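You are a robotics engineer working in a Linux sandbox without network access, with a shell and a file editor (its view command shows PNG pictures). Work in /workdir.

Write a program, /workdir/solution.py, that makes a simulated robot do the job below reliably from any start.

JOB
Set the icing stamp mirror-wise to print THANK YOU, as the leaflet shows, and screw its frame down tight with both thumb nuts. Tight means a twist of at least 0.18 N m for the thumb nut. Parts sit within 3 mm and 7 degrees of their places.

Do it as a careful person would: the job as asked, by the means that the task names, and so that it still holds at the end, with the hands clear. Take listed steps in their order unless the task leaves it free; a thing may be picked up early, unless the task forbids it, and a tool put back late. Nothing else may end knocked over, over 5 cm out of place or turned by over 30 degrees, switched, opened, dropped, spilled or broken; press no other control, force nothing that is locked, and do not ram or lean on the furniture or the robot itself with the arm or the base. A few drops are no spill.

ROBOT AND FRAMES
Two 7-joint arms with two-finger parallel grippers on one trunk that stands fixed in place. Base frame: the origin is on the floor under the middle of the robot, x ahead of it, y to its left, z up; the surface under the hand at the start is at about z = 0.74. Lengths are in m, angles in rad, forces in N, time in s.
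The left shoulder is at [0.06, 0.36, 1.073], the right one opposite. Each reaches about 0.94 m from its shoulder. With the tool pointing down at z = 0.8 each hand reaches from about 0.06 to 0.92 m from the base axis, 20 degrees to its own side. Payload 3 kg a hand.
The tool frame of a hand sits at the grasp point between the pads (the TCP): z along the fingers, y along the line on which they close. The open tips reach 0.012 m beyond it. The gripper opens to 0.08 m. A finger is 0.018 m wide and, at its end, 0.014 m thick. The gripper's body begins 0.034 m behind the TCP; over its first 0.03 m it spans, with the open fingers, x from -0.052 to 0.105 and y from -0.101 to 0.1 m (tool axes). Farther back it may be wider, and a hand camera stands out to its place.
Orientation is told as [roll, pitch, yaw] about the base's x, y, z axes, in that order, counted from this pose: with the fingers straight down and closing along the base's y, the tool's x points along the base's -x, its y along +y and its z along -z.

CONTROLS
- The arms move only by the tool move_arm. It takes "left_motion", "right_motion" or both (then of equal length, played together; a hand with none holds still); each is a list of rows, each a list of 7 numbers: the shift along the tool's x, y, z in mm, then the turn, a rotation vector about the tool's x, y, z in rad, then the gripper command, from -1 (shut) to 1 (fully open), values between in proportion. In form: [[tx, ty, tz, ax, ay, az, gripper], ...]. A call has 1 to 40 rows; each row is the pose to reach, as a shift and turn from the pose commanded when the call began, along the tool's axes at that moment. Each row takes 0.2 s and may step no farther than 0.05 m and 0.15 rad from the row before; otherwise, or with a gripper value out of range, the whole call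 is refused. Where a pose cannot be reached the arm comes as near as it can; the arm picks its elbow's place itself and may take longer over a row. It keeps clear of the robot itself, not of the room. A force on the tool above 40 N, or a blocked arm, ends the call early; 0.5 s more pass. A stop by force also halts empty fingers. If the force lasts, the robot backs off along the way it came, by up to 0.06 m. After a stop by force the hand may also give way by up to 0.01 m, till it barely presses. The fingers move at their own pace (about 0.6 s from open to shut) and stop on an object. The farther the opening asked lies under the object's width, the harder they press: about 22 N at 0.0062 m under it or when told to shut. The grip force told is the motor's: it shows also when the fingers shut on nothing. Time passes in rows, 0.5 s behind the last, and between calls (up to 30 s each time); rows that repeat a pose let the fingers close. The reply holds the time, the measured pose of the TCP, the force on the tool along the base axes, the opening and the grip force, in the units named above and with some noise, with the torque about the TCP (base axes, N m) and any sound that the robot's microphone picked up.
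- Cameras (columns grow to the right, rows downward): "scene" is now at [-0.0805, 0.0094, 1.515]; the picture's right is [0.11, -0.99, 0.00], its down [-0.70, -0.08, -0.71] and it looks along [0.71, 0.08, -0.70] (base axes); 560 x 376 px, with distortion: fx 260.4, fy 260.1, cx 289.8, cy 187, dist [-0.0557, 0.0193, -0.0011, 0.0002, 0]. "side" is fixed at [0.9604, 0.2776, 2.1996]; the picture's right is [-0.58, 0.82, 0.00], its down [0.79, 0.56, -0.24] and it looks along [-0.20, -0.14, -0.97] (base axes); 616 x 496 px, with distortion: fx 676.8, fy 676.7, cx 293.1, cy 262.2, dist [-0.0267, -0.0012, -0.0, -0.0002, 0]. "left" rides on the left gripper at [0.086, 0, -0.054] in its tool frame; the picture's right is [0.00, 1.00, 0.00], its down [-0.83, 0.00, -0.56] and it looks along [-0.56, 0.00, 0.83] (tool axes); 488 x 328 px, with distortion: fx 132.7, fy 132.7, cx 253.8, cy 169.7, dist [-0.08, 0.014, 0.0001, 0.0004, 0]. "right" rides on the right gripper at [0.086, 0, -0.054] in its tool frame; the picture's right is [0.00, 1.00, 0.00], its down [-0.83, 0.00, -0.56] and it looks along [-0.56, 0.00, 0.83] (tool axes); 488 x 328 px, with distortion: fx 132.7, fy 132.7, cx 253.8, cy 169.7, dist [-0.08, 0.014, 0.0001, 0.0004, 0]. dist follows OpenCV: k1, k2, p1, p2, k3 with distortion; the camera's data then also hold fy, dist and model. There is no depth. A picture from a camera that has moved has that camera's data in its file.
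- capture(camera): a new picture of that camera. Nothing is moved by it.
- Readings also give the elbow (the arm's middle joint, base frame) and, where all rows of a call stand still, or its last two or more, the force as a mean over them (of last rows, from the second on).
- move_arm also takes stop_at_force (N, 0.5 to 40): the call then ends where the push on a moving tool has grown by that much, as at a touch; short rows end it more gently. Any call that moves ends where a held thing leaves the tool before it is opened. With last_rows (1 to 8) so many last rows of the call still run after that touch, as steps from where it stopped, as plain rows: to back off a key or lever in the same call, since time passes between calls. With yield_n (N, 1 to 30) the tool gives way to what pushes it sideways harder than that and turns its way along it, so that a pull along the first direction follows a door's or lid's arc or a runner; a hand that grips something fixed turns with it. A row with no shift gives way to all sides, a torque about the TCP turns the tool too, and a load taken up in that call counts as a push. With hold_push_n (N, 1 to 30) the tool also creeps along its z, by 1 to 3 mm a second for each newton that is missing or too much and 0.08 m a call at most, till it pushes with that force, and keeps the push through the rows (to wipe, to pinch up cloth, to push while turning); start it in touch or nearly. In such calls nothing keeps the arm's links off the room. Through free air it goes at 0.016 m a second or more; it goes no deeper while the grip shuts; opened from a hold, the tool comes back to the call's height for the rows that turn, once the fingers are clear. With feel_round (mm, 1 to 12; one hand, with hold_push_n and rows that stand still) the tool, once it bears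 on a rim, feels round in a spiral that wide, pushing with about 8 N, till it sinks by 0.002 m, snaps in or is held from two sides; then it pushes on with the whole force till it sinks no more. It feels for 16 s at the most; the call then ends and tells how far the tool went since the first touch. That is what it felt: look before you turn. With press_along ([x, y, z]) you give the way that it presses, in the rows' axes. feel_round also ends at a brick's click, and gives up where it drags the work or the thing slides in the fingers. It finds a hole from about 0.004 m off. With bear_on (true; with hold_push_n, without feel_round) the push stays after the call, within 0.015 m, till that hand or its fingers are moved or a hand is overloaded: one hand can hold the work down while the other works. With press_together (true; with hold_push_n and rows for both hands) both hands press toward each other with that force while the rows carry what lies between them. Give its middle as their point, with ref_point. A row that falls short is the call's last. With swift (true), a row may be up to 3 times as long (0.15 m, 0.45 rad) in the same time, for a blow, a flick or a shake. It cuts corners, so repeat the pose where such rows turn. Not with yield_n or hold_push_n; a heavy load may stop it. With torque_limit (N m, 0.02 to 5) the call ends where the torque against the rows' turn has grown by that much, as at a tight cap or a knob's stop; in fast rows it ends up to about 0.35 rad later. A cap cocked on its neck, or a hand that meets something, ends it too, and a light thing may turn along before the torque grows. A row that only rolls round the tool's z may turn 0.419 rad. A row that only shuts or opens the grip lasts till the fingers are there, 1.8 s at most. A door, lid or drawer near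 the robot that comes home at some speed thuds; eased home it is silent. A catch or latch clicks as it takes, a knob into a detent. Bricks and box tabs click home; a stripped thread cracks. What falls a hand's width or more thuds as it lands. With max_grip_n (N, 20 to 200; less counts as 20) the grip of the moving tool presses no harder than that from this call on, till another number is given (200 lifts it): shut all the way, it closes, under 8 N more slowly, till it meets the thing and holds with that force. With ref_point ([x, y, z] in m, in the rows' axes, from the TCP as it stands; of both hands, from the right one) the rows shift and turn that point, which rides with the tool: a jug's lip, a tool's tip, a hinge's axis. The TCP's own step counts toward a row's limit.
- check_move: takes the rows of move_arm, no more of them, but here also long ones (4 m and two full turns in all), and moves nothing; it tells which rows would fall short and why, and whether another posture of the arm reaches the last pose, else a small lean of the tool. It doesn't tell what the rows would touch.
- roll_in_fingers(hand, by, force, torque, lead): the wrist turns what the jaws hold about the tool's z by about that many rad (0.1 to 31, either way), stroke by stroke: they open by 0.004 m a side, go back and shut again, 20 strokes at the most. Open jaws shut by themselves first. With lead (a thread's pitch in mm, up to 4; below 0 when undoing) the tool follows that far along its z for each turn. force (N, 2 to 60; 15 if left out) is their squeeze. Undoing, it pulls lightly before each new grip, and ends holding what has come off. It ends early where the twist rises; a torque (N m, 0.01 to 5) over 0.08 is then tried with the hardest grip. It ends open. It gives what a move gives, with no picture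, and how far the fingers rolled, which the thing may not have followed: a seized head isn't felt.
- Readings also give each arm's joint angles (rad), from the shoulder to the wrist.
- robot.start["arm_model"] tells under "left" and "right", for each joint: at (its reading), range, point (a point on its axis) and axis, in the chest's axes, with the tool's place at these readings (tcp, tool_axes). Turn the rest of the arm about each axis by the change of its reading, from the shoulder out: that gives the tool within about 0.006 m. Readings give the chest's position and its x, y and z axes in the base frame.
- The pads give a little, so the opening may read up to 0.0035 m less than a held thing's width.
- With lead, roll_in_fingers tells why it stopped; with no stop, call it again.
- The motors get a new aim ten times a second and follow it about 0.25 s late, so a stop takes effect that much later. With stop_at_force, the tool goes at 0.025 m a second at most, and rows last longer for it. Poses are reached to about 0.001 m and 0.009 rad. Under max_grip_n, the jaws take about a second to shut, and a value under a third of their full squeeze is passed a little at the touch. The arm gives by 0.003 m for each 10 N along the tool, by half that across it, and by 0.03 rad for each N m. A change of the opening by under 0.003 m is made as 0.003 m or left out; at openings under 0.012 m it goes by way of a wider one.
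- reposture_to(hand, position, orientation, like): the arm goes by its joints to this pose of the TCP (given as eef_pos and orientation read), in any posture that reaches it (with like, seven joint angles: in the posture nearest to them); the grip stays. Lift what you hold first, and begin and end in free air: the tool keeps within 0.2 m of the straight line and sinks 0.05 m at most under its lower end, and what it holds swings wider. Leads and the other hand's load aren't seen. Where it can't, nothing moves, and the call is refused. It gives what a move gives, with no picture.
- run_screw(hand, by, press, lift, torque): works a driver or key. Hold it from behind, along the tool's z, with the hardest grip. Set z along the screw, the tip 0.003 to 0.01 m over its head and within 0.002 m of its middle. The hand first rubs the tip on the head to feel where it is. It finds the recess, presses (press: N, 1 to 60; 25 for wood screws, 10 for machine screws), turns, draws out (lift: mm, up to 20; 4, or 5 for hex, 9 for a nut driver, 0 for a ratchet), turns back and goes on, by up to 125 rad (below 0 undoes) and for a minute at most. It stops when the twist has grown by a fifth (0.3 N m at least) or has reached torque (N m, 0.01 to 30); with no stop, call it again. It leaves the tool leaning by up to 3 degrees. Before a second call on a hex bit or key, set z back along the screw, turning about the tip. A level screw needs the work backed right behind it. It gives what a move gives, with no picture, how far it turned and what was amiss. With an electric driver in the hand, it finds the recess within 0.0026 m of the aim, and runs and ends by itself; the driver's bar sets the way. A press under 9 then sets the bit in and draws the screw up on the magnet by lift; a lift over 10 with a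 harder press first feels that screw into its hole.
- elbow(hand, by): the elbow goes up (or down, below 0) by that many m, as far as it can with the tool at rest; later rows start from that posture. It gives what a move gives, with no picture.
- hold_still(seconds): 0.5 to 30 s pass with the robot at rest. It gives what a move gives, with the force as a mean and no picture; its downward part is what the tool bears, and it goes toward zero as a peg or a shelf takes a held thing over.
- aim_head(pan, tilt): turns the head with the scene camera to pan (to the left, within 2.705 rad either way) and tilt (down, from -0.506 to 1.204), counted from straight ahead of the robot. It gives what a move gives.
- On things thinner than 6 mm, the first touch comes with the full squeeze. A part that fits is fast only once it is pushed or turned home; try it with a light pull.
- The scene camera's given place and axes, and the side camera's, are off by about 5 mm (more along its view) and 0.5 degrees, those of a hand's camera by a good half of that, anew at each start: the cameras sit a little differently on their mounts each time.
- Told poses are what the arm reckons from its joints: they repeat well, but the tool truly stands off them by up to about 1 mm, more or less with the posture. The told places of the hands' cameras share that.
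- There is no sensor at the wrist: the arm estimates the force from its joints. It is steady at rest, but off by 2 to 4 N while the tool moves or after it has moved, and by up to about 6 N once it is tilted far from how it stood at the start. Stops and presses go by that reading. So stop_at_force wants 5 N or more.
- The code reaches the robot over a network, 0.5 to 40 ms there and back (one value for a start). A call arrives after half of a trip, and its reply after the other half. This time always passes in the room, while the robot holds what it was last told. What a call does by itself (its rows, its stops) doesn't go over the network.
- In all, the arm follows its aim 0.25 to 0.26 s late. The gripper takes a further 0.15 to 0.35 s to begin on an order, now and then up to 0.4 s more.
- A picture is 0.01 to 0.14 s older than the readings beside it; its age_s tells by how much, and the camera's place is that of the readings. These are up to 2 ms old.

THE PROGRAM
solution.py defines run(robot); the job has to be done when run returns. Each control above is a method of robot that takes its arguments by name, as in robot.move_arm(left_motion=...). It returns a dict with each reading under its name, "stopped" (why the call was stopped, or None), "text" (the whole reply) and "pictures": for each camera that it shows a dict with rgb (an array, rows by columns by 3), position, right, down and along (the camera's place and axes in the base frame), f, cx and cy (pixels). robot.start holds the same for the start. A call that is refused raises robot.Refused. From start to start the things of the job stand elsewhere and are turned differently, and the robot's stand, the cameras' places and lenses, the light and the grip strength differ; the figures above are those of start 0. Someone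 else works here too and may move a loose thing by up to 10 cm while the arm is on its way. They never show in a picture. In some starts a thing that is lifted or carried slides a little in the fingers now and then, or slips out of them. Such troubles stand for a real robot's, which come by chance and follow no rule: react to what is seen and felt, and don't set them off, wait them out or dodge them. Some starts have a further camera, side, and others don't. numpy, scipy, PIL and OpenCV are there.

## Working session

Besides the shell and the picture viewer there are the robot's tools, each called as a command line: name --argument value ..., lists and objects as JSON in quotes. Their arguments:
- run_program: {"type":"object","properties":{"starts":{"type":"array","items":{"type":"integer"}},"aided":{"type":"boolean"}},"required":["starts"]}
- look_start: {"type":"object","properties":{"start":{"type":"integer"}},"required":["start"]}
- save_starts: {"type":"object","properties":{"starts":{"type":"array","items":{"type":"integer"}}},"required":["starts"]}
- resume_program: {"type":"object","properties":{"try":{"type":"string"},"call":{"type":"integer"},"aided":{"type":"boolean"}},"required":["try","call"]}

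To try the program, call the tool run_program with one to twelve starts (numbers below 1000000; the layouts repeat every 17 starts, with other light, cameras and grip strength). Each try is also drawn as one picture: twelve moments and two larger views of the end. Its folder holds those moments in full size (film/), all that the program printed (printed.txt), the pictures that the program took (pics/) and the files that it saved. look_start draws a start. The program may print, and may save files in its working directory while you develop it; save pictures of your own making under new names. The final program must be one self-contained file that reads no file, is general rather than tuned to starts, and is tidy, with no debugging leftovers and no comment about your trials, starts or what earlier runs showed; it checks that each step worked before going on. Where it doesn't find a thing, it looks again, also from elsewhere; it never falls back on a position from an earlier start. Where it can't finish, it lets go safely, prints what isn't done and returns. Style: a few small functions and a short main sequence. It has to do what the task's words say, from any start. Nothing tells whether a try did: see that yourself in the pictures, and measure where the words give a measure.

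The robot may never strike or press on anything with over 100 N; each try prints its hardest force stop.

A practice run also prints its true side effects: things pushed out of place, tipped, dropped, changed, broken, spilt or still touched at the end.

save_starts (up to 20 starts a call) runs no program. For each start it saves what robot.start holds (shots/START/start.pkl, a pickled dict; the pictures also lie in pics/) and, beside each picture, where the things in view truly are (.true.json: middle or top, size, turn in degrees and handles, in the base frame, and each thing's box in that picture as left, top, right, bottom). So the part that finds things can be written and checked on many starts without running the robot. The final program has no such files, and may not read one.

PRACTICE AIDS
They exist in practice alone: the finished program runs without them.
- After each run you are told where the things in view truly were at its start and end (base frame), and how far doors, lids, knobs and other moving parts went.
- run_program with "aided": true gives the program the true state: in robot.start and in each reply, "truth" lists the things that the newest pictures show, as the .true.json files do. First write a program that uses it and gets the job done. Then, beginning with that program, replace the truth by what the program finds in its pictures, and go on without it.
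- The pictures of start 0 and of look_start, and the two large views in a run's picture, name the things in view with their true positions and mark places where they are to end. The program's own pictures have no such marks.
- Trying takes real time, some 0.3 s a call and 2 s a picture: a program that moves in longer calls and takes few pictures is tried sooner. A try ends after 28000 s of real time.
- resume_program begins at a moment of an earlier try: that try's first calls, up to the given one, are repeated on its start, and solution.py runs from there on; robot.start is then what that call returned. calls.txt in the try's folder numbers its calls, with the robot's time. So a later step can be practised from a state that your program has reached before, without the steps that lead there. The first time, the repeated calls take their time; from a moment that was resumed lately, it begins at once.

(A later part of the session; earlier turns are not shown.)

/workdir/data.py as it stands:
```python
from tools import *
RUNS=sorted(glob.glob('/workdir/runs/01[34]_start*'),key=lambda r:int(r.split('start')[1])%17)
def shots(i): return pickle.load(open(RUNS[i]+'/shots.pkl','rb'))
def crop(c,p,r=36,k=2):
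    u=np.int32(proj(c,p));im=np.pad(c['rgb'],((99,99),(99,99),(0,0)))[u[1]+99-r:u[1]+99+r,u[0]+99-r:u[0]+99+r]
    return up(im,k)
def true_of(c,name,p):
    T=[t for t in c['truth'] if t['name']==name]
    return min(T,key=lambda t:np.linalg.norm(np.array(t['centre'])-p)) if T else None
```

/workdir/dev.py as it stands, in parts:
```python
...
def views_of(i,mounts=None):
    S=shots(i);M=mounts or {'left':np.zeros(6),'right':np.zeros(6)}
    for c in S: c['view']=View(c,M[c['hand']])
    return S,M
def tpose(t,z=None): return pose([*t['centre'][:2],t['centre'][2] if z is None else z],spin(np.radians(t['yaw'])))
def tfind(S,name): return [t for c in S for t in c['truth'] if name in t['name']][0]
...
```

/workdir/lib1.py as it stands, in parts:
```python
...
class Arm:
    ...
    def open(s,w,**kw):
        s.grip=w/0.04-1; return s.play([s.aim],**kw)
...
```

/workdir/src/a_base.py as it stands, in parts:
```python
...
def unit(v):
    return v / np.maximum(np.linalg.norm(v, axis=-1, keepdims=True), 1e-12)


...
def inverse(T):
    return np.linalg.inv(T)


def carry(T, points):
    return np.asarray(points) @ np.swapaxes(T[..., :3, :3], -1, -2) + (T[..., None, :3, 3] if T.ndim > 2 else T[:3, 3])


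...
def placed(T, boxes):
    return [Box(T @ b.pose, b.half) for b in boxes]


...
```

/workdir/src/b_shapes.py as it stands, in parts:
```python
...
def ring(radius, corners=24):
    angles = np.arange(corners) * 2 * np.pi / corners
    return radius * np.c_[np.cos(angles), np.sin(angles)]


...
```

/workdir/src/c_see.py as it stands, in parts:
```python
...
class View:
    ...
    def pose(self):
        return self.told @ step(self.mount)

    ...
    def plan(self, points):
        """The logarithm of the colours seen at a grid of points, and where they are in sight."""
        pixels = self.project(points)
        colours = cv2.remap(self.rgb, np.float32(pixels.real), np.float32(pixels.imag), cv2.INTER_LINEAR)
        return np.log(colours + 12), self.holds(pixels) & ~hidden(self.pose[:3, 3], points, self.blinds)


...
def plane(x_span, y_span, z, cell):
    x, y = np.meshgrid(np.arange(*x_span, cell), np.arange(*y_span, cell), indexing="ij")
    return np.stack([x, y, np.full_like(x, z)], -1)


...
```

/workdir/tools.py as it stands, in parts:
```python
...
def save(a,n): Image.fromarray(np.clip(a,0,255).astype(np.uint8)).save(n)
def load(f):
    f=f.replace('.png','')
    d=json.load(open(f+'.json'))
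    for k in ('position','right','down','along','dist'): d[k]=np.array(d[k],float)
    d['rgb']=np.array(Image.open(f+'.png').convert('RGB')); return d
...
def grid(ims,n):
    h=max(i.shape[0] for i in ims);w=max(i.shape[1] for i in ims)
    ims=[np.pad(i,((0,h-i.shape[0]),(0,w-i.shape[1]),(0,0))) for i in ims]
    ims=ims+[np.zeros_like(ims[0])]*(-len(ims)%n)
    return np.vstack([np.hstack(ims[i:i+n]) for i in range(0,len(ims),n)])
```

View /workdir/start0/pics/000_scene.png

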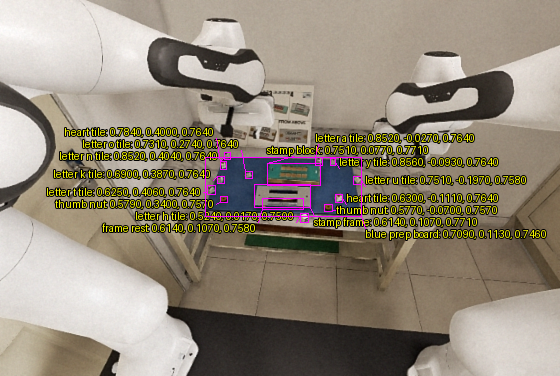

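```bash
cd /workdir; ls v | head -50; ls runs/013_start0 runs/013_start0/film runs/009_start0; cat runs/009_start0/calls.txt | tail -30; python -c "
import json,glob
for i in range(17):
    T={}
    for f in glob.glob(f'shots/{i}/pics/*.true.json'):
        d=json.load(open(f))
        d=d if isinstance(d,list) else d.get('things',d)
        for t in d: T[(t['name'],tuple(t['centre']))]=t
    print(i,[(k[0].replace(' tile','').replace('stamp ','').replace('letter ',''),k[1],t.get('tilt')) for k,t in T.items() if t.get('tilt') and ('tile' in k[0] or 'nut' in k[0])], len(T))
"
```

```text
a.png
b.png
runs/009_start0:
calls.txt
film
film.png
log.txt
pics
printed.txt
shots.pkl
solution.py

runs/013_start0:
calls.txt
film
film.png
log.txt
pics
printed.txt
shots.pkl
solution.py

runs/013_start0/film:
00_0s.png
01_14s.png
02_25s.png
03_38s.png
04_52s.png
05_64s.png
06_83s.png
07_95s.png
08_108s.png
09_124s.png
10_140s.png
11_152s.png
50 196.0 s move_arm
51 197.1 s move_arm
52 198.2 s move_arm
53 198.2 s capture
54 199.3 s move_arm
55 200.4 s move_arm
56 201.5 s move_arm
57 202.6 s move_arm
58 202.6 s capture
59 203.7 s move_arm
60 204.8 s move_arm
61 205.9 s move_arm
62 207.1 s move_arm
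63 207.1 s capture
64 208.2 s move_arm
65 209.3 s move_arm
66 210.4 s move_arm
67 211.5 s move_arm
68 211.5 s capture
69 212.6 s move_arm
70 213.7 s move_arm
71 214.8 s move_arm
72 215.9 s move_arm
73 215.9 s capture
74 217.0 s move_arm
75 218.1 s move_arm
76 219.2 s move_arm
77 220.3 s move_arm
78 220.3 s capture
79 220.3 s capture
0 [('h', (0.524, 0.017, 0.75), 90), ('u', (0.751, -0.197, 0.758), 33)] 16
1 [('a', (0.892, -0.301, 0.751), 102), ('thumb nut', (0.8, -0.361, 0.754), 53)] 16
2 [('a', (0.529, -0.082, 0.758), 36)] 16
3 [('t', (0.901, 0.339, 0.75), 90)] 16
4 [('a', (0.874, -0.323, 0.75), 90), ('heart', (0.672, -0.316, 0.758), 34), ('o', (0.554, 0.308, 0.757), 36), ('heart', (0.886, -0.052, 0.756), 34)] 16
5 [('h', (0.889, -0.161, 0.757), 36), ('k', (0.605, 0.337, 0.75), 90)] 16
6 [('o', (0.881, 0.284, 0.751), 102)] 16
7 [('t', (0.893, 0.255, 0.751), 102), ('heart', (0.604, -0.238, 0.752), 180)] 16
8 [('k', (0.897, 0.225, 0.75), 90)] 16
9 [('n', (0.883, 0.345, 0.751), 102), ('y', (0.894, -0.129, 0.752), 155)] 16
10 [('a', (0.891, -0.163, 0.75), 90)] 16
11 [('t', (0.521, 0.373, 0.751), 102), ('y', (0.519, 0.149, 0.75), 90), ('o', (0.838, 0.401, 0.758), 33), ('thumb nut', (0.535, -0.072, 0.753), 49)] 16
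12 [('h', (0.838, -0.317, 0.751), 102)] 16
13 [('o', (0.62, 0.432, 0.751), 102)] 16
14 [('u', (0.695, -0.206, 0.758), 36), ('thumb nut', (0.552, 0.256, 0.753), 49)] 16
15 [] 16
16 [('h', (0.851, -0.393, 0.751), 102), ('heart', (0.778, 0.269, 0.75), 90)] 16
```

```bash
cd /workdir; cat > t5.py <<'E'
from dev import *
S,M=views_of(4)
V=[c for c in S if c['tag']=='survey']
save(grid([c['rgb'] for c in V[:12]],3),'v/a.png')
E
python t5.py; python - <<'E'
import json,glob
for i in range(17):
    T={}
    for f in glob.glob(f'/workdir/shots/{i}/pics/*.true.json'):
        d=json.load(open(f))
        d=d if isinstance(d,list) else d.get('things',d)
        for t in d: T[(t['name'],tuple(t['centre']))]=t
    if i<3: 
        for k,t in T.items(): print(k,t['yaw'],t['tilt'],t.get('size'))
E
```

```text
('stamp block', (0.751, 0.077, 0.771)) 90.0 0 [0.222, 0.104, 0.039]
('letter t tile', (0.625, 0.406, 0.764)) 47.0 0 [0.02, 0.026, 0.024]
('letter h tile', (0.524, 0.017, 0.75)) 38.0 90 [0.02, 0.026, 0.024]
('letter a tile', (0.852, -0.027, 0.764)) 162.0 0 [0.02, 0.026, 0.024]
('letter n tile', (0.852, 0.404, 0.764)) -169.0 0 [0.02, 0.026, 0.024]
('letter k tile', (0.69, 0.387, 0.764)) 93.0 0 [0.02, 0.026, 0.024]
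('heart tile', (0.63, -0.111, 0.764)) 24.0 0 [0.02, 0.026, 0.024]
('letter y tile', (0.856, -0.093, 0.764)) -84.0 0 [0.02, 0.026, 0.024]
('letter o tile', (0.731, 0.274, 0.764)) 31.0 0 [0.02, 0.026, 0.024]
('letter u tile', (0.751, -0.197, 0.758)) -32.0 33 [0.02, 0.026, 0.024]
('heart tile', (0.784, 0.4, 0.764)) -60.0 0 [0.02, 0.026, 0.024]
('stamp frame', (0.614, 0.107, 0.771)) -87.0 0 [0.216, 0.104, 0.015]
('thumb nut', (0.579, 0.34, 0.757)) 149.0 0 [0.027, 0.027, 0.011]
('thumb nut', (0.577, -0.07, 0.757)) -97.0 0 [0.027, 0.027, 0.011]
('frame rest', (0.614, 0.107, 0.758)) -87.0 0 [0.156, 0.1, 0.012]
('blue prep board', (0.709, 0.113, 0.746)) -87.0 0 [0.6, 0.33, 0.012]
('stamp block', (0.765, -0.055, 0.771)) -90.0 0 [0.222, 0.104, 0.039]
('letter t tile', (0.548, 0.191, 0.764)) -130.0 0 [0.02, 0.026, 0.024]
('letter h tile', (0.632, -0.27, 0.764)) 163.0 0 [0.02, 0.026, 0.024]
('letter a tile', (0.892, -0.301, 0.751)) -61.0 102 [0.02, 0.026, 0.024]
('letter n tile', (0.887, 0.124, 0.752)) -19.0 0 [0.02, 0.026, 0.024]
('letter k tile', (0.719, 0.098, 0.764)) 161.0 0 [0.02, 0.026, 0.024]
('heart tile', (0.527, -0.27, 0.752)) 8.0 0 [0.02, 0.026, 0.024]
('letter y tile', (0.565, -0.191, 0.764)) 3.0 0 [0.02, 0.026, 0.024]
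('letter o tile', (0.635, 0.238, 0.764)) 38.0 0 [0.02, 0.026, 0.024]
('letter u tile', (0.731, -0.332, 0.764)) -162.0 0 [0.02, 0.026, 0.024]
('heart tile', (0.76, 0.242, 0.764)) 60.0 0 [0.02, 0.026, 0.024]
('stamp frame', (0.61, -0.055, 0.771)) -90.0 0 [0.216, 0.104, 0.015]
('thumb nut', (0.615, 0.179, 0.757)) -169.0 0 [0.027, 0.027, 0.011]
('thumb nut', (0.8, -0.361, 0.754)) -9.0 53 [0.027, 0.027, 0.011]
('frame rest', (0.61, -0.055, 0.758)) -90.0 0 [0.156, 0.1, 0.012]
('blue prep board', (0.705, -0.055, 0.746)) -90.0 0 [0.6, 0.33, 0.012]
('stamp block', (0.76, 0.111, 0.771)) -88.0 0 [0.222, 0.104, 0.039]
('letter t tile', (0.693, 0.404, 0.764)) 10.0 0 [0.02, 0.026, 0.024]
('letter h tile', (0.681, -0.072, 0.764)) -45.0 0 [0.02, 0.026, 0.024]
('letter a tile', (0.529, -0.082, 0.758)) -118.0 36 [0.02, 0.026, 0.024]
('letter n tile', (0.652, 0.312, 0.764)) -122.0 0 [0.02, 0.026, 0.024]
('letter k tile', (0.749, 0.352, 0.764)) -52.0 0 [0.02, 0.026, 0.024]
('heart tile', (0.812, -0.172, 0.764)) -175.0 0 [0.02, 0.026, 0.024]
('letter y tile', (0.619, -0.071, 0.764)) -84.0 0 [0.02, 0.026, 0.024]
('letter o tile', (0.731, 0.304, 0.764)) 116.0 0 [0.02, 0.026, 0.024]
('letter u tile', (0.747, -0.174, 0.764)) -120.0 0 [0.02, 0.026, 0.024]
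('heart tile', (0.616, 0.392, 0.764)) -106.0 0 [0.02, 0.026, 0.024]
('stamp frame', (0.605, 0.107, 0.771)) -88.0 0 [0.216, 0.104, 0.015]
('thumb nut', (0.852, 0.215, 0.757)) 14.0 0 [0.027, 0.027, 0.011]
('thumb nut', (0.648, -0.184, 0.757)) 144.0 0 [0.027, 0.027, 0.011]
('frame rest', (0.605, 0.107, 0.758)) -88.0 0 [0.156, 0.1, 0.012]
('blue prep board', (0.7, 0.109, 0.746)) -88.0 0 [0.6, 0.33, 0.012]
```

View /workdir/v/a.png

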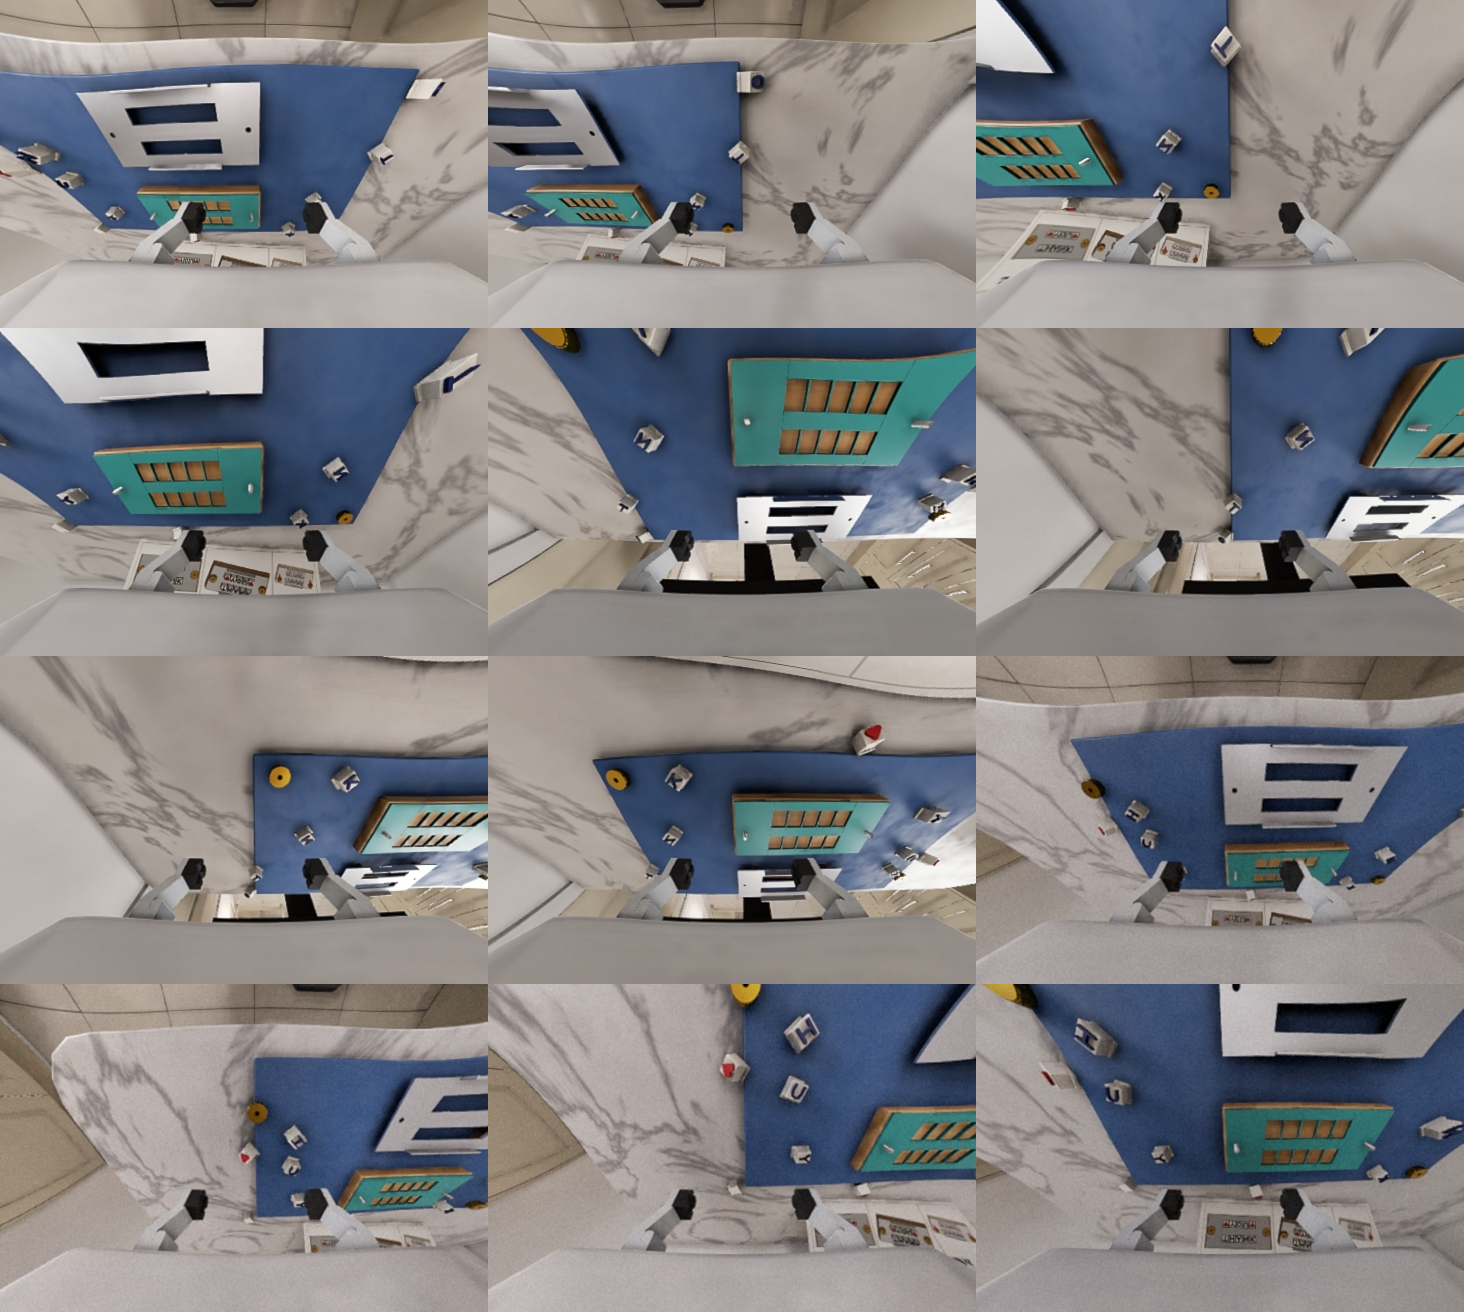

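```bash
cd /workdir; cat > t6.py <<'E'
from dev import *
from multiprocessing import Pool
cv2.setNumThreads(0)
MO=pickle.load(open('mounts.pkl','rb'))
FING=[box((-11,11),(s*38,s*70)[::s],(-60,13)) for s in (1,-1)]+[box((-54,38),(-102,102),(-100,-33))]
def setup(i):
    S,M=views_of(i,MO[i])
    C=[c for c in S if c['tag']=='survey']
    for c in C: c['view'].blinds=placed(c['tool'],FING)
    tr={}
    for c in C:
        for t in c['truth']:
            if 'tile' in t['name'] or 'nut' in t['name']: tr[(t['name'],tuple(t['centre']))]=t
    return S,C,list(tr.values())
def feats(i):
    S,C,tr=setup(i)
    cell=2*MM
    grid_=plane((0.48,0.96),(-0.52,0.56),0.76,cell)
    b=tpose(tfind(S,'board'),0.752)
    out=[]
    for c in C:
        v=c['view']
        col,sight=v.plan(grid_)
        rel=v.pose[:3,3]-grid_
        steep=rel[...,2]/np.linalg.norm(rel,axis=-1)
        F=np.stack([col[...,1],col[...,0]-col[...,2],col[...,1]-col[...,2]],-1)
        q=np.uint8(np.clip((F-[4.5,0,0])*[70,70,70]+128,0,255))
        bg=(cv2.medianBlur(q,31).astype(np.float32)-128)/70+[4.5,0,0]
        out.append((np.float32(F-bg),np.float32(sight*steep**4*(steep>0.55))))
    return grid_,out,tr
if __name__=='__main__':
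    ims=[]
    for i in map(int,sys.argv[1:]):
        g,out,tr=feats(i)
        W=sum(w for _,w in out)+1e-6
        mean=lambda f: sum(f(r)*w for r,w in out)/W
        maps=[mean(lambda r:r[...,0])*300+128,mean(lambda r:abs(r[...,0]))*600,mean(lambda r:abs(r[...,1]))*600]
        for m in maps:
            im=np.dstack([m]*3).clip(0,255).astype(np.uint8)
            for t in tr: cv2.circle(im,(int((t['centre'][1]+0.52)/0.002),int((t['centre'][0]-0.48)/0.002)),14,(255,0,0),1)
            ims.append(im[::-1,::-1])
    save(grid(ims,3),'v/a.png')
E
export OMP_NUM_THREADS=1 OPENBLAS_NUM_THREADS=1; time python t6.py 4 7 9 11
```

```text
real	0m4.993s
user	0m4.345s
sys	0m0.530s
```

View /workdir/v/a.png

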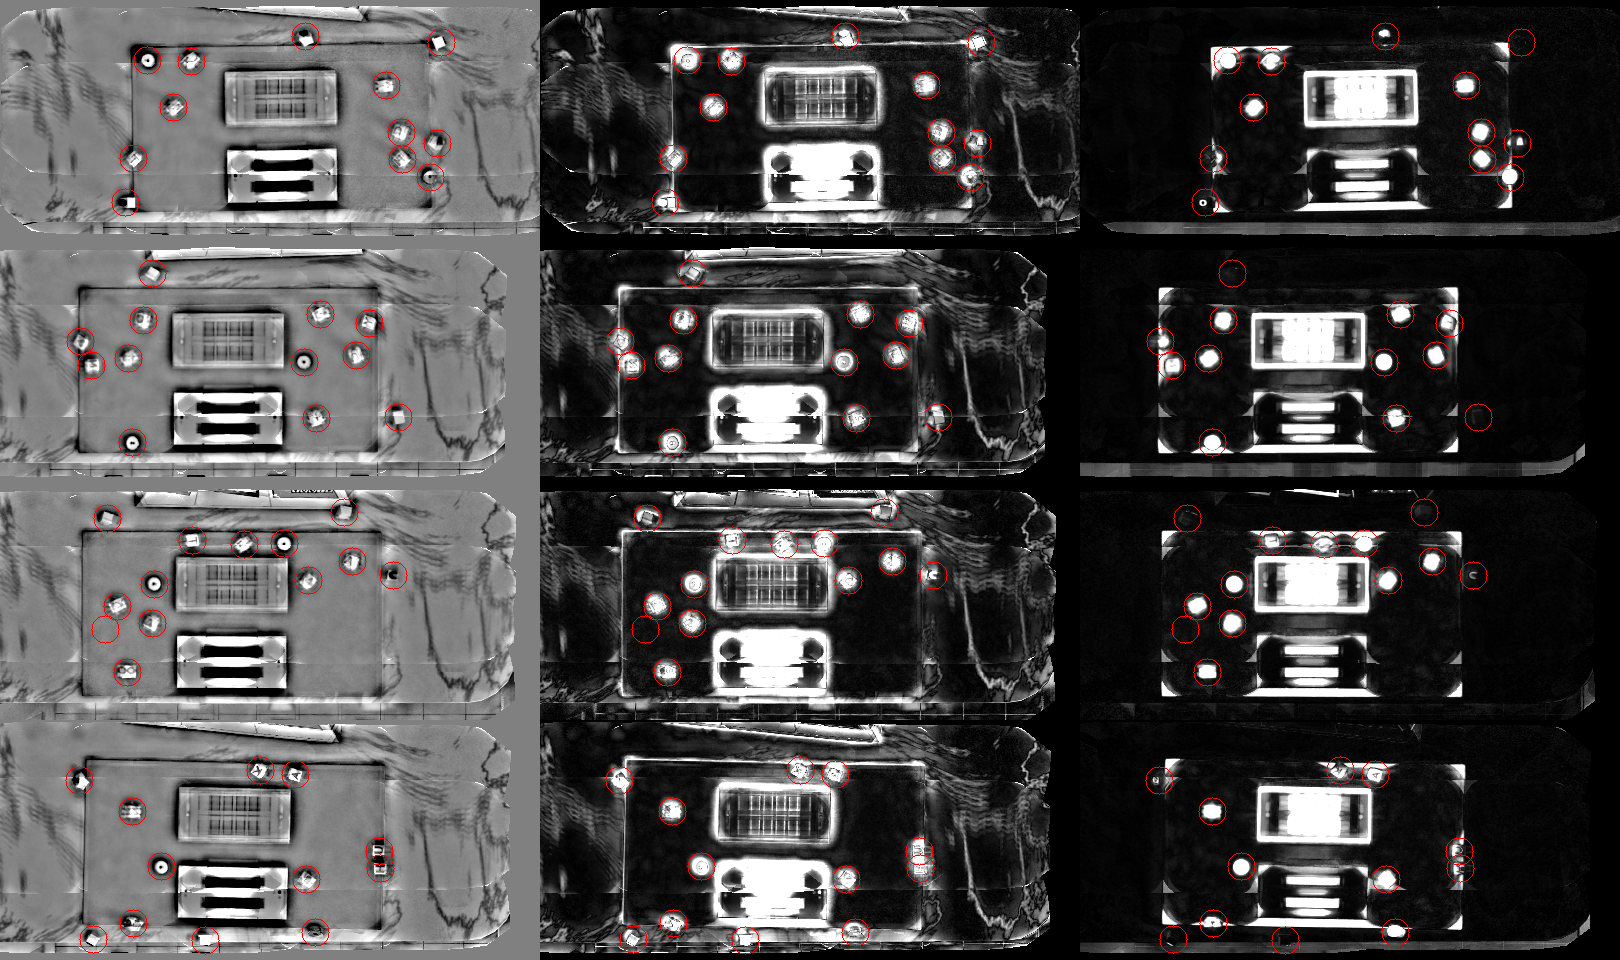

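```bash
cd /workdir; cat > t7.py <<'E'
from t6 import *
def blobs(views, z=0.762):
    cell = 2.5 * MM
    grid = plane((0.48, 0.96), (-0.56, 0.6), z, cell)
    offsets = plane((-0.025, 0.026), (-0.025, 0.026), 0, cell)
    def disc(centre, radius):
        inside = np.linalg.norm(offsets - centre, axis=-1) < radius
        return np.float32(inside / inside.sum())
    total, weights = 0, 1e-9
    for view in views:
        colours, sight = view.plan(grid)
        ray = view.pose[:3, 3] - grid
        weight = cv2.erode(np.uint8(sight), np.ones((17, 17))) * np.maximum(unit(ray)[..., 2] - 0.55, 0) ** 2 / (ray ** 2).sum(-1)
        mixes = colours @ np.float32([PALE, YELLOW, BLUE]).T
        middle = cv2.filter2D(mixes, -1, disc(0, 9.5 * MM))
        rises = [middle - cv2.filter2D(mixes, -1, disc([*p, 0], 4.5 * MM)) for p in ring(19.5 * MM, 12)]
        total, weights = total + np.array(rises) * weight[..., None], weights + weight
    rises = np.sort(total / weights[..., None], 0)
    return grid,rises,weights
def one(i):
    S,C,tr=setup(i)
    g,r,w=blobs([c['view'] for c in C])
    ex=[placed(tpose(tfind(S,'block'),0.77),[box((-115,115),(-56,56),(-99,99))])[0],placed(tpose(tfind(S,'stamp frame'),0.77),[box((-112,112),(-56,56),(-99,99))])[0]]
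    ok=w>1
    for T,h in ex: ok&=(abs(carry(inverse(T),g))>h).any(-1)
    P=np.array([t['centre'][:2] for t in tr]);res={}
    for name,s in (('lo4',r[:4].mean(0).max(-1)),('lo6',r[:6].mean(0).max(-1)),('lo2',r[:2].mean(0).max(-1)),('lo6sum',r[:6].mean(0).clip(0,None).sum(-1))):
        s=s*ok
        pk=np.argwhere((s==ndimage.maximum_filter(s,13))&(s>0.0));pk=pk[np.argsort(-s[tuple(pk.T)])]
        Q=g[tuple(pk.T)][:,:2];D=np.linalg.norm(Q[:,None]-P,axis=-1);sc=s[tuple(pk.T)]
        false=[(round(float(sc[k]),2),Q[k].round(2).tolist()) for k in range(len(Q)) if D[k].min()>0.015][:3]
        true=sorted([(round(float(sc[D[:,j].argmin()]),2),int(D[:,j].min()*1e3),tr[j]['name'][:8],tr[j]['tilt'],int(D[:,j].argmin())) for j in range(len(P))])[:3]
        res[name]=(true,false,np.sort(D.min(0))[-3:]*1e3)
    return res
R=Pool(2).map(one,range(17))
for n in sys.argv[1:]:
    print(n)
    for i,r in enumerate(R): print(i,*r[n])
E
export OMP_NUM_THREADS=1 OPENBLAS_NUM_THREADS=1; time python t7.py lo4 lo6sum
```

```text
lo4
0 [(0.02, 7, 'letter n', 0, 61), (0.1, 8, 'letter u', 33, 16), (0.25, 1, 'letter h', 90, 9)] [(0.16, [0.56, 0.06]), (0.14, [0.55, 0.17]), (0.13, [0.56, 0.02])] [6.73 7.91 8.06]
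1 [(0.05, 17, 'letter t', 0, 31), (0.12, 6, 'letter n', 0, 16), (0.2, 2, 'heart ti', 0, 9)] [(0.2, [0.55, 0.02]), (0.16, [0.55, -0.1]), (0.16, [0.55, -0.03])] [ 8.38 10.26 17.68]
2 [(0.16, 9, 'letter a', 36, 13), (0.32, 6, 'letter u', 0, 10), (0.47, 4, 'letter t', 0, 9)] [(0.2, [0.54, 0.18]), (0.19, [0.55, 0.06]), (0.13, [0.52, 0.2])] [5.66 6.02 9.01]
3 [(0.02, 11, 'letter u', 0, 55), (0.08, 16, 'letter a', 0, 21), (0.25, 8, 'letter o', 0, 9)] [(0.17, [0.55, -0.0]), (0.17, [0.55, 0.12]), (0.16, [0.55, -0.04])] [ 8.51 11.   16.19]
4 [(0.16, 5, 'letter t', 0, 15), (0.19, 5, 'heart ti', 34, 14), (0.24, 7, 'letter o', 36, 10)] [(0.2, [0.55, -0.05]), (0.19, [0.55, 0.07]), (0.19, [0.55, -0.03])] [5.59 7.16 9.01]
5 [(0.19, 8, 'letter n', 0, 11), (0.43, 9, 'letter h', 36, 10), (0.45, 5, 'letter k', 90, 9)] [(0.19, [0.55, -0.03]), (0.16, [0.54, 0.09]), (0.15, [0.55, -0.07])] [5.15 8.2  9.12]
6 [(0.0, 21, 'letter k', 0, 175), (0.01, 15, 'letter n', 0, 111), (0.07, 7, 'letter a', 0, 31)] [(0.21, [0.55, -0.08]), (0.19, [0.54, 0.05]), (0.18, [0.55, -0.02])] [14.16 15.18 21.1 ]
7 [(0.31, 1, 'heart ti', 180, 11), (0.31, 2, 'letter t', 102, 10), (0.36, 5, 'letter n', 0, 9)] [(0.19, [0.54, 0.07]), (0.18, [0.54, 0.01]), (0.17, [0.54, 0.18])] [5.32 5.85 7.11]
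8 [(0.06, 12, 'letter y', 0, 29), (0.1, 2, 'letter u', 0, 19), (0.47, 4, 'letter n', 0, 9)] [(0.2, [0.55, 0.13]), (0.2, [0.55, 0.03]), (0.19, [0.55, 0.01])] [ 4.95  5.15 12.98]
9 [(0.01, 18, 'heart ti', 0, 136), (0.1, 3, 'letter u', 0, 21), (0.23, 3, 'letter n', 102, 10)] [(0.21, [0.54, 0.17]), (0.16, [0.54, 0.06]), (0.16, [0.54, 0.11])] [ 3.64  4.   18.06]
10 [(0.07, 24, 'letter o', 0, 27), (0.13, 0, 'letter u', 0, 18), (0.43, 5, 'letter n', 0, 9)] [(0.19, [0.55, -0.03]), (0.18, [0.55, 0.09]), (0.18, [0.52, -0.09])] [ 5.7   5.7  24.01]
11 [(0.04, 13, 'letter h', 0, 37), (0.11, 5, 'letter u', 0, 19), (0.23, 9, 'letter o', 33, 9)] [(0.21, [0.93, -0.1]), (0.21, [0.56, 0.16]), (0.2, [0.55, 0.05])] [ 8.9   9.01 13.2 ]
12 [(0.28, 5, 'letter n', 0, 11), (0.29, 0, 'letter h', 102, 10), (0.52, 2, 'letter k', 0, 9)] [(0.2, [0.56, -0.02]), (0.18, [0.56, -0.08]), (0.16, [0.55, 0.08])] [5.7  6.52 6.8 ]
13 [(0.07, 2, 'letter u', 0, 26), (0.22, 7, 'letter k', 0, 10), (0.32, 3, 'letter h', 0, 9)] [(0.21, [0.54, 0.17]), (0.21, [0.54, 0.06]), (0.18, [0.54, 0.12])] [ 7.11  7.43 13.6 ]
14 [(0.1, 9, 'letter u', 36, 25), (0.3, 2, 'letter t', 0, 10), (0.39, 5, 'letter h', 0, 9)] [(0.21, [0.96, -0.02]), (0.19, [0.56, 0.1]), (0.18, [0.57, 0.18])] [4.92 5.85 9.  ]
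15 [(0.02, 9, 'letter y', 0, 68), (0.06, 10, 'letter n', 0, 32), (0.12, 1, 'letter u', 0, 18)] [(0.18, [0.54, 0.08]), (0.18, [0.54, 0.02]), (0.17, [0.54, -0.04])] [ 6.5   9.19 10.77]
16 [(0.03, 12, 'letter a', 0, 58), (0.17, 5, 'letter o', 0, 13), (0.23, 2, 'letter y', 0, 9)] [(0.2, [0.55, 0.02]), (0.19, [0.55, -0.07]), (0.18, [0.55, -0.13])] [ 5.66  7.02 12.54]
lo6sum
0 [(0.12, 7, 'letter n', 0, 21), (0.22, 12, 'letter u', 33, 13), (0.39, 1, 'letter h', 90, 9)] [(0.27, [0.56, 0.07]), (0.24, [0.55, 0.18]), (0.24, [0.56, 0.02])] [ 6.    7.91 12.04]
1 [(0.09, 18, 'letter t', 0, 37), (0.14, 6, 'letter n', 0, 17), (0.3, 3, 'heart ti', 0, 9)] [(0.29, [0.55, 0.02]), (0.28, [0.55, -0.1]), (0.27, [0.55, -0.07])] [ 6.8   8.38 18.34]
2 [(0.26, 9, 'letter a', 36, 14), (0.64, 4, 'letter u', 0, 10), (0.67, 4, 'letter t', 0, 9)] [(0.31, [0.54, 0.18]), (0.3, [0.55, 0.05]), (0.26, [0.54, 0.14])] [4.61 4.92 9.01]
3 [(0.01, 10, 'letter a', 0, 125), (0.03, 11, 'letter u', 0, 80), (0.32, 3, 'letter t', 90, 9)] [(0.28, [0.55, 0.12]), (0.27, [0.55, 0.0]), (0.24, [0.55, -0.04])] [ 5.59 10.3  11.  ]
4 [(0.25, 2, 'heart ti', 34, 14), (0.32, 5, 'letter t', 0, 10), (0.46, 5, 'letter a', 90, 8)] [(0.29, [0.55, 0.07]), (0.29, [0.55, -0.06]), (0.28, [0.55, -0.03])] [ 5.7   9.01 10.55]
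5 [(0.33, 8, 'letter n', 0, 11), (0.47, 4, 'letter k', 90, 10), (0.62, 9, 'letter h', 36, 9)] [(0.29, [0.55, -0.04]), (0.28, [0.54, 0.09]), (0.27, [0.55, -0.01])] [4.5  8.2  9.12]
6 [(0.01, 21, 'letter k', 0, 132), (0.17, 7, 'letter a', 0, 22), (0.17, 15, 'letter n', 0, 23)] [(0.32, [0.55, -0.08]), (0.32, [0.85, 0.27]), (0.3, [0.54, 0.05])] [14.16 15.51 21.71]
7 [(0.35, 1, 'heart ti', 180, 11), (0.38, 2, 'letter t', 102, 10), (0.66, 4, 'letter n', 0, 9)] [(0.29, [0.54, 0.18]), (0.28, [0.54, 0.05]), (0.28, [0.54, 0.07])] [4.27 5.32 5.85]
8 [(0.1, 3, 'letter u', 0, 29), (0.12, 20, 'letter y', 0, 24), (0.67, 1, 'letter k', 90, 9)] [(0.31, [0.55, 0.13]), (0.3, [0.55, 0.01]), (0.29, [0.55, 0.04])] [ 3.61  4.95 20.3 ]
9 [(0.03, 26, 'heart ti', 0, 70), (0.11, 1, 'letter u', 0, 28), (0.29, 3, 'letter y', 155, 11)] [(0.3, [0.54, 0.17]), (0.27, [0.54, 0.05]), (0.25, [0.54, 0.1])] [ 4.    5.59 26.  ]
10 [(0.13, 0, 'letter u', 0, 26), (0.14, 26, 'letter o', 0, 24), (0.53, 3, 'letter a', 90, 9)] [(0.3, [0.55, -0.03]), (0.29, [0.52, -0.12]), (0.29, [0.55, 0.1])] [ 5.7   5.7  26.67]
11 [(0.16, 7, 'letter h', 0, 19), (0.24, 1, 'letter t', 102, 16), (0.34, 5, 'letter u', 0, 9)] [(0.31, [0.56, 0.18]), (0.3, [0.55, 0.05]), (0.29, [0.55, 0.02])] [5.39 7.11 9.01]
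12 [(0.38, 0, 'letter h', 102, 11), (0.44, 5, 'letter n', 0, 10), (0.88, 2, 'letter k', 0, 9)] [(0.29, [0.56, -0.02]), (0.28, [0.55, 0.08]), (0.27, [0.56, -0.08])] [3.54 5.32 5.59]
13 [(0.07, 0, 'letter u', 0, 36), (0.36, 5, 'letter o', 102, 10), (0.37, 7, 'letter k', 0, 9)] [(0.31, [0.54, 0.17]), (0.3, [0.54, 0.06]), (0.27, [0.54, 0.12])] [4.61 5.15 7.11]
14 [(0.31, 9, 'letter u', 36, 11), (0.55, 2, 'letter t', 0, 10), (0.62, 5, 'letter h', 0, 9)] [(0.28, [0.57, 0.18]), (0.28, [0.56, 0.1]), (0.28, [0.56, 0.07])] [4.03 5.85 9.86]
15 [(0.1, 11, 'letter n', 0, 33), (0.12, 1, 'letter u', 0, 27), (0.19, 4, 'letter y', 0, 18)] [(0.29, [0.54, 0.08]), (0.28, [0.54, -0.03]), (0.27, [0.54, 0.01])] [ 4.61  5.1  11.93]
16 [(0.13, 6, 'letter a', 0, 22), (0.38, 5, 'letter y', 0, 10), (0.4, 3, 'letter h', 102, 9)] [(0.3, [0.55, 0.03]), (0.3, [0.55, -0.07]), (0.29, [0.55, -0.13])] [5.59 6.5  7.02]
real	0m23.905s
user	0m42.930s
sys	0m0.994s
```

```bash
cd /workdir; cat > t7.py <<'E'
from t6 import *
def blobs(views, z=0.76,sat=0.06,sig=6,pw=0.5):
    cell = 1.5 * MM
    grid = plane((0.48, 0.96), (-0.56, 0.6), z, cell)
    total, weights = 0, 1e-9
    for view in views:
        colours, sight = view.plan(grid)
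        colours = cv2.GaussianBlur(colours,(0,0),0.8)
        ray = view.pose[:3, 3] - grid
        weight = cv2.erode(np.uint8(sight), np.ones((21, 21))) * np.maximum(unit(ray)[..., 2] - 0.55, 0) ** 2 / (ray ** 2).sum(-1)
        slope = (cv2.Sobel(colours[...,0], -1, 1, 0) + 1j * cv2.Sobel(colours[...,0], -1, 0, 1)) / 8
        slope /= np.hypot(abs(slope), sat)
        s2=slope**2
        blur=lambda a: cv2.GaussianBlur(np.float32(a),(0,0),sig)
        c=blur(abs(s2))-np.hypot(blur(s2.real),blur(s2.imag))
        total, weights = total + np.maximum(c,0)**pw * weight, weights + weight
    return grid,(total/weights)**(1/pw),weights
def one(i):
    S,C,tr=setup(i);res={}
    for name,kw in (('a',{}),('b',dict(sat=0.03)),('c',dict(sat=0.1)),('d',dict(sig=4.5))):
        if name not in sys.argv: continue
        g,s,w=blobs([c['view'] for c in C],**kw)
        ex=[placed(tpose(tfind(S,'block'),0.77),[box((-120,120),(-60,60),(-99,99))])[0],placed(tpose(tfind(S,'stamp frame'),0.77),[box((-117,117),(-60,60),(-99,99))])[0]]
        ok=w>1
        for T,h in ex: ok&=(abs(carry(inverse(T),g))>h).any(-1)
        P=np.array([t['centre'][:2] for t in tr])
        pk=np.argwhere((s==ndimage.maximum_filter(s,21))&ok);pk=pk[np.argsort(-s[tuple(pk.T)])]
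        Q=g[tuple(pk.T)][:,:2];D=np.linalg.norm(Q[:,None]-P,axis=-1);sc=s[tuple(pk.T)]
        false=[(round(float(sc[k]),2),Q[k].round(2).tolist()) for k in range(len(Q)) if D[k].min()>0.015][:3]
        true=sorted([(round(float(sc[D[:,j].argmin()]),2),int(D[:,j].min()*1e3),tr[j]['name'][:8],tr[j]['tilt'],int(D[:,j].argmin())) for j in range(len(P))])[:2]
        res[name]=(true,false,np.sort(D.min(0))[-3:]*1e3)
        im=np.dstack([s*600]*3).clip(0,255).astype(np.uint8)
        for t in tr: cv2.circle(im,(int((t['centre'][1]+0.56)/0.0015),int((t['centre'][0]-0.48)/0.0015)),14,(255,0,0),1)
        res['im']=im[::-1,::-1]
    return res
R=Pool(2).map(one,range(17))
for n in sys.argv[1:]:
    print(n)
    for i,r in enumerate(R): print(i,*r[n])
save(grid([R[i]['im'] for i in (3,6,7,9,11,15)],2),'v/a.png')
E
export OMP_NUM_THREADS=1 OPENBLAS_NUM_THREADS=1; time python t7.py a
```

```text
a
0 [(0.44, 4, 'heart ti', 0, 12), (0.47, 9, 'heart ti', 0, 11)] [(0.51, [0.54, 0.03]), (0.32, [0.54, 0.42]), (0.31, [0.89, -0.17])] [ 9.96 10.   20.16]
1 [(0.39, 11, 'heart ti', 0, 13), (0.41, 12, 'letter a', 102, 12)] [(0.41, [0.54, 0.21]), (0.38, [0.92, -0.32]), (0.36, [0.54, 0.26])] [10.31 11.54 12.18]
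2 [(0.5, 7, 'letter a', 36, 12), (0.53, 5, 'letter y', 0, 11)] [(0.64, [0.71, 0.41]), (0.61, [0.83, -0.18]), (0.54, [0.66, -0.19])] [15.4  15.53 15.98]
3 [(0.45, 10, 'letter t', 90, 11), (0.47, 1, 'letter u', 0, 10)] [(0.44, [0.88, 0.35]), (0.38, [0.55, 0.36]), (0.31, [0.84, -0.27])] [ 7.07  8.54 10.05]
4 [(0.44, 5, 'heart ti', 34, 11), (0.48, 10, 'letter a', 90, 10)] [(0.3, [0.55, -0.3]), (0.23, [0.51, 0.35]), (0.23, [0.92, -0.17])] [ 9.39 10.06 10.97]
5 [(0.49, 17, 'letter k', 90, 11), (0.51, 4, 'letter a', 0, 10)] [(0.49, [0.59, 0.33]), (0.29, [0.83, -0.3]), (0.29, [0.85, 0.31])] [12.85 14.08 17.92]
6 [(0.52, 1, 'heart ti', 0, 11), (0.53, 26, 'letter o', 102, 10)] [(0.53, [0.86, 0.28]), (0.34, [0.55, -0.32]), (0.32, [0.5, 0.34])] [11.05 26.93 53.77]
7 [(0.36, 14, 'heart ti', 180, 11), (0.45, 7, 'heart ti', 0, 10)] [(0.35, [0.54, 0.42]), (0.33, [0.86, -0.19]), (0.32, [0.62, -0.23])] [ 7.57  9.71 14.92]
8 [(0.43, 4, 'letter y', 0, 11), (0.48, 3, 'heart ti', 0, 10)] [(0.39, [0.55, 0.37]), (0.32, [0.92, 0.28]), (0.31, [0.86, -0.24])] [ 4.95  6.02 12.1 ]
9 [(0.05, 22, 'heart ti', 0, 59), (0.44, 14, 'letter y', 155, 11)] [(0.37, [0.89, -0.11]), (0.35, [0.54, 0.41]), (0.33, [0.53, -0.2])] [12.3  14.5  22.36]
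10 [(0.48, 8, 'letter t', 0, 11), (0.5, 7, 'heart ti', 0, 10)] [(0.37, [0.55, 0.32]), (0.37, [0.85, -0.29]), (0.33, [0.53, -0.28])] [8.   8.54 8.56]
11 [(0.38, 14, 'thumb nu', 49, 13), (0.51, 10, 'heart ti', 0, 11)] [(0.63, [0.85, 0.4]), (0.59, [0.53, 0.16]), (0.4, [0.92, -0.12])] [10.44 14.53 15.88]
12 [(0.53, 3, 'heart ti', 0, 10), (0.53, 8, 'heart ti', 0, 11)] [(0.54, [0.85, -0.3]), (0.48, [0.94, -0.14]), (0.44, [0.94, -0.16])] [ 7.63  8.06 18.4 ]
13 [(0.45, 5, 'letter o', 102, 11), (0.46, 3, 'letter u', 0, 10)] [(0.38, [0.54, 0.41]), (0.33, [0.84, -0.22]), (0.32, [0.92, 0.33])] [5.85 6.58 8.73]
14 [(0.41, 6, 'thumb nu', 49, 13), (0.55, 4, 'heart ti', 0, 9)] [(0.58, [0.95, -0.03]), (0.55, [0.57, 0.38]), (0.43, [0.56, 0.41])] [ 4.92  6.   15.21]
15 [(0.45, 7, 'letter u', 0, 12), (0.49, 2, 'heart ti', 0, 11)] [(0.6, [0.84, -0.29]), (0.32, [0.53, 0.3]), (0.31, [0.85, 0.31])] [ 7.76 11.54 17.89]
16 [(0.48, 4, 'letter h', 102, 12), (0.49, 12, 'heart ti', 90, 11)] [(0.47, [0.56, 0.26]), (0.39, [0.83, -0.37]), (0.3, [0.92, 0.18])] [ 5.7  11.88 12.75]
real	0m19.596s
user	0m31.447s
sys	0m2.813s
```

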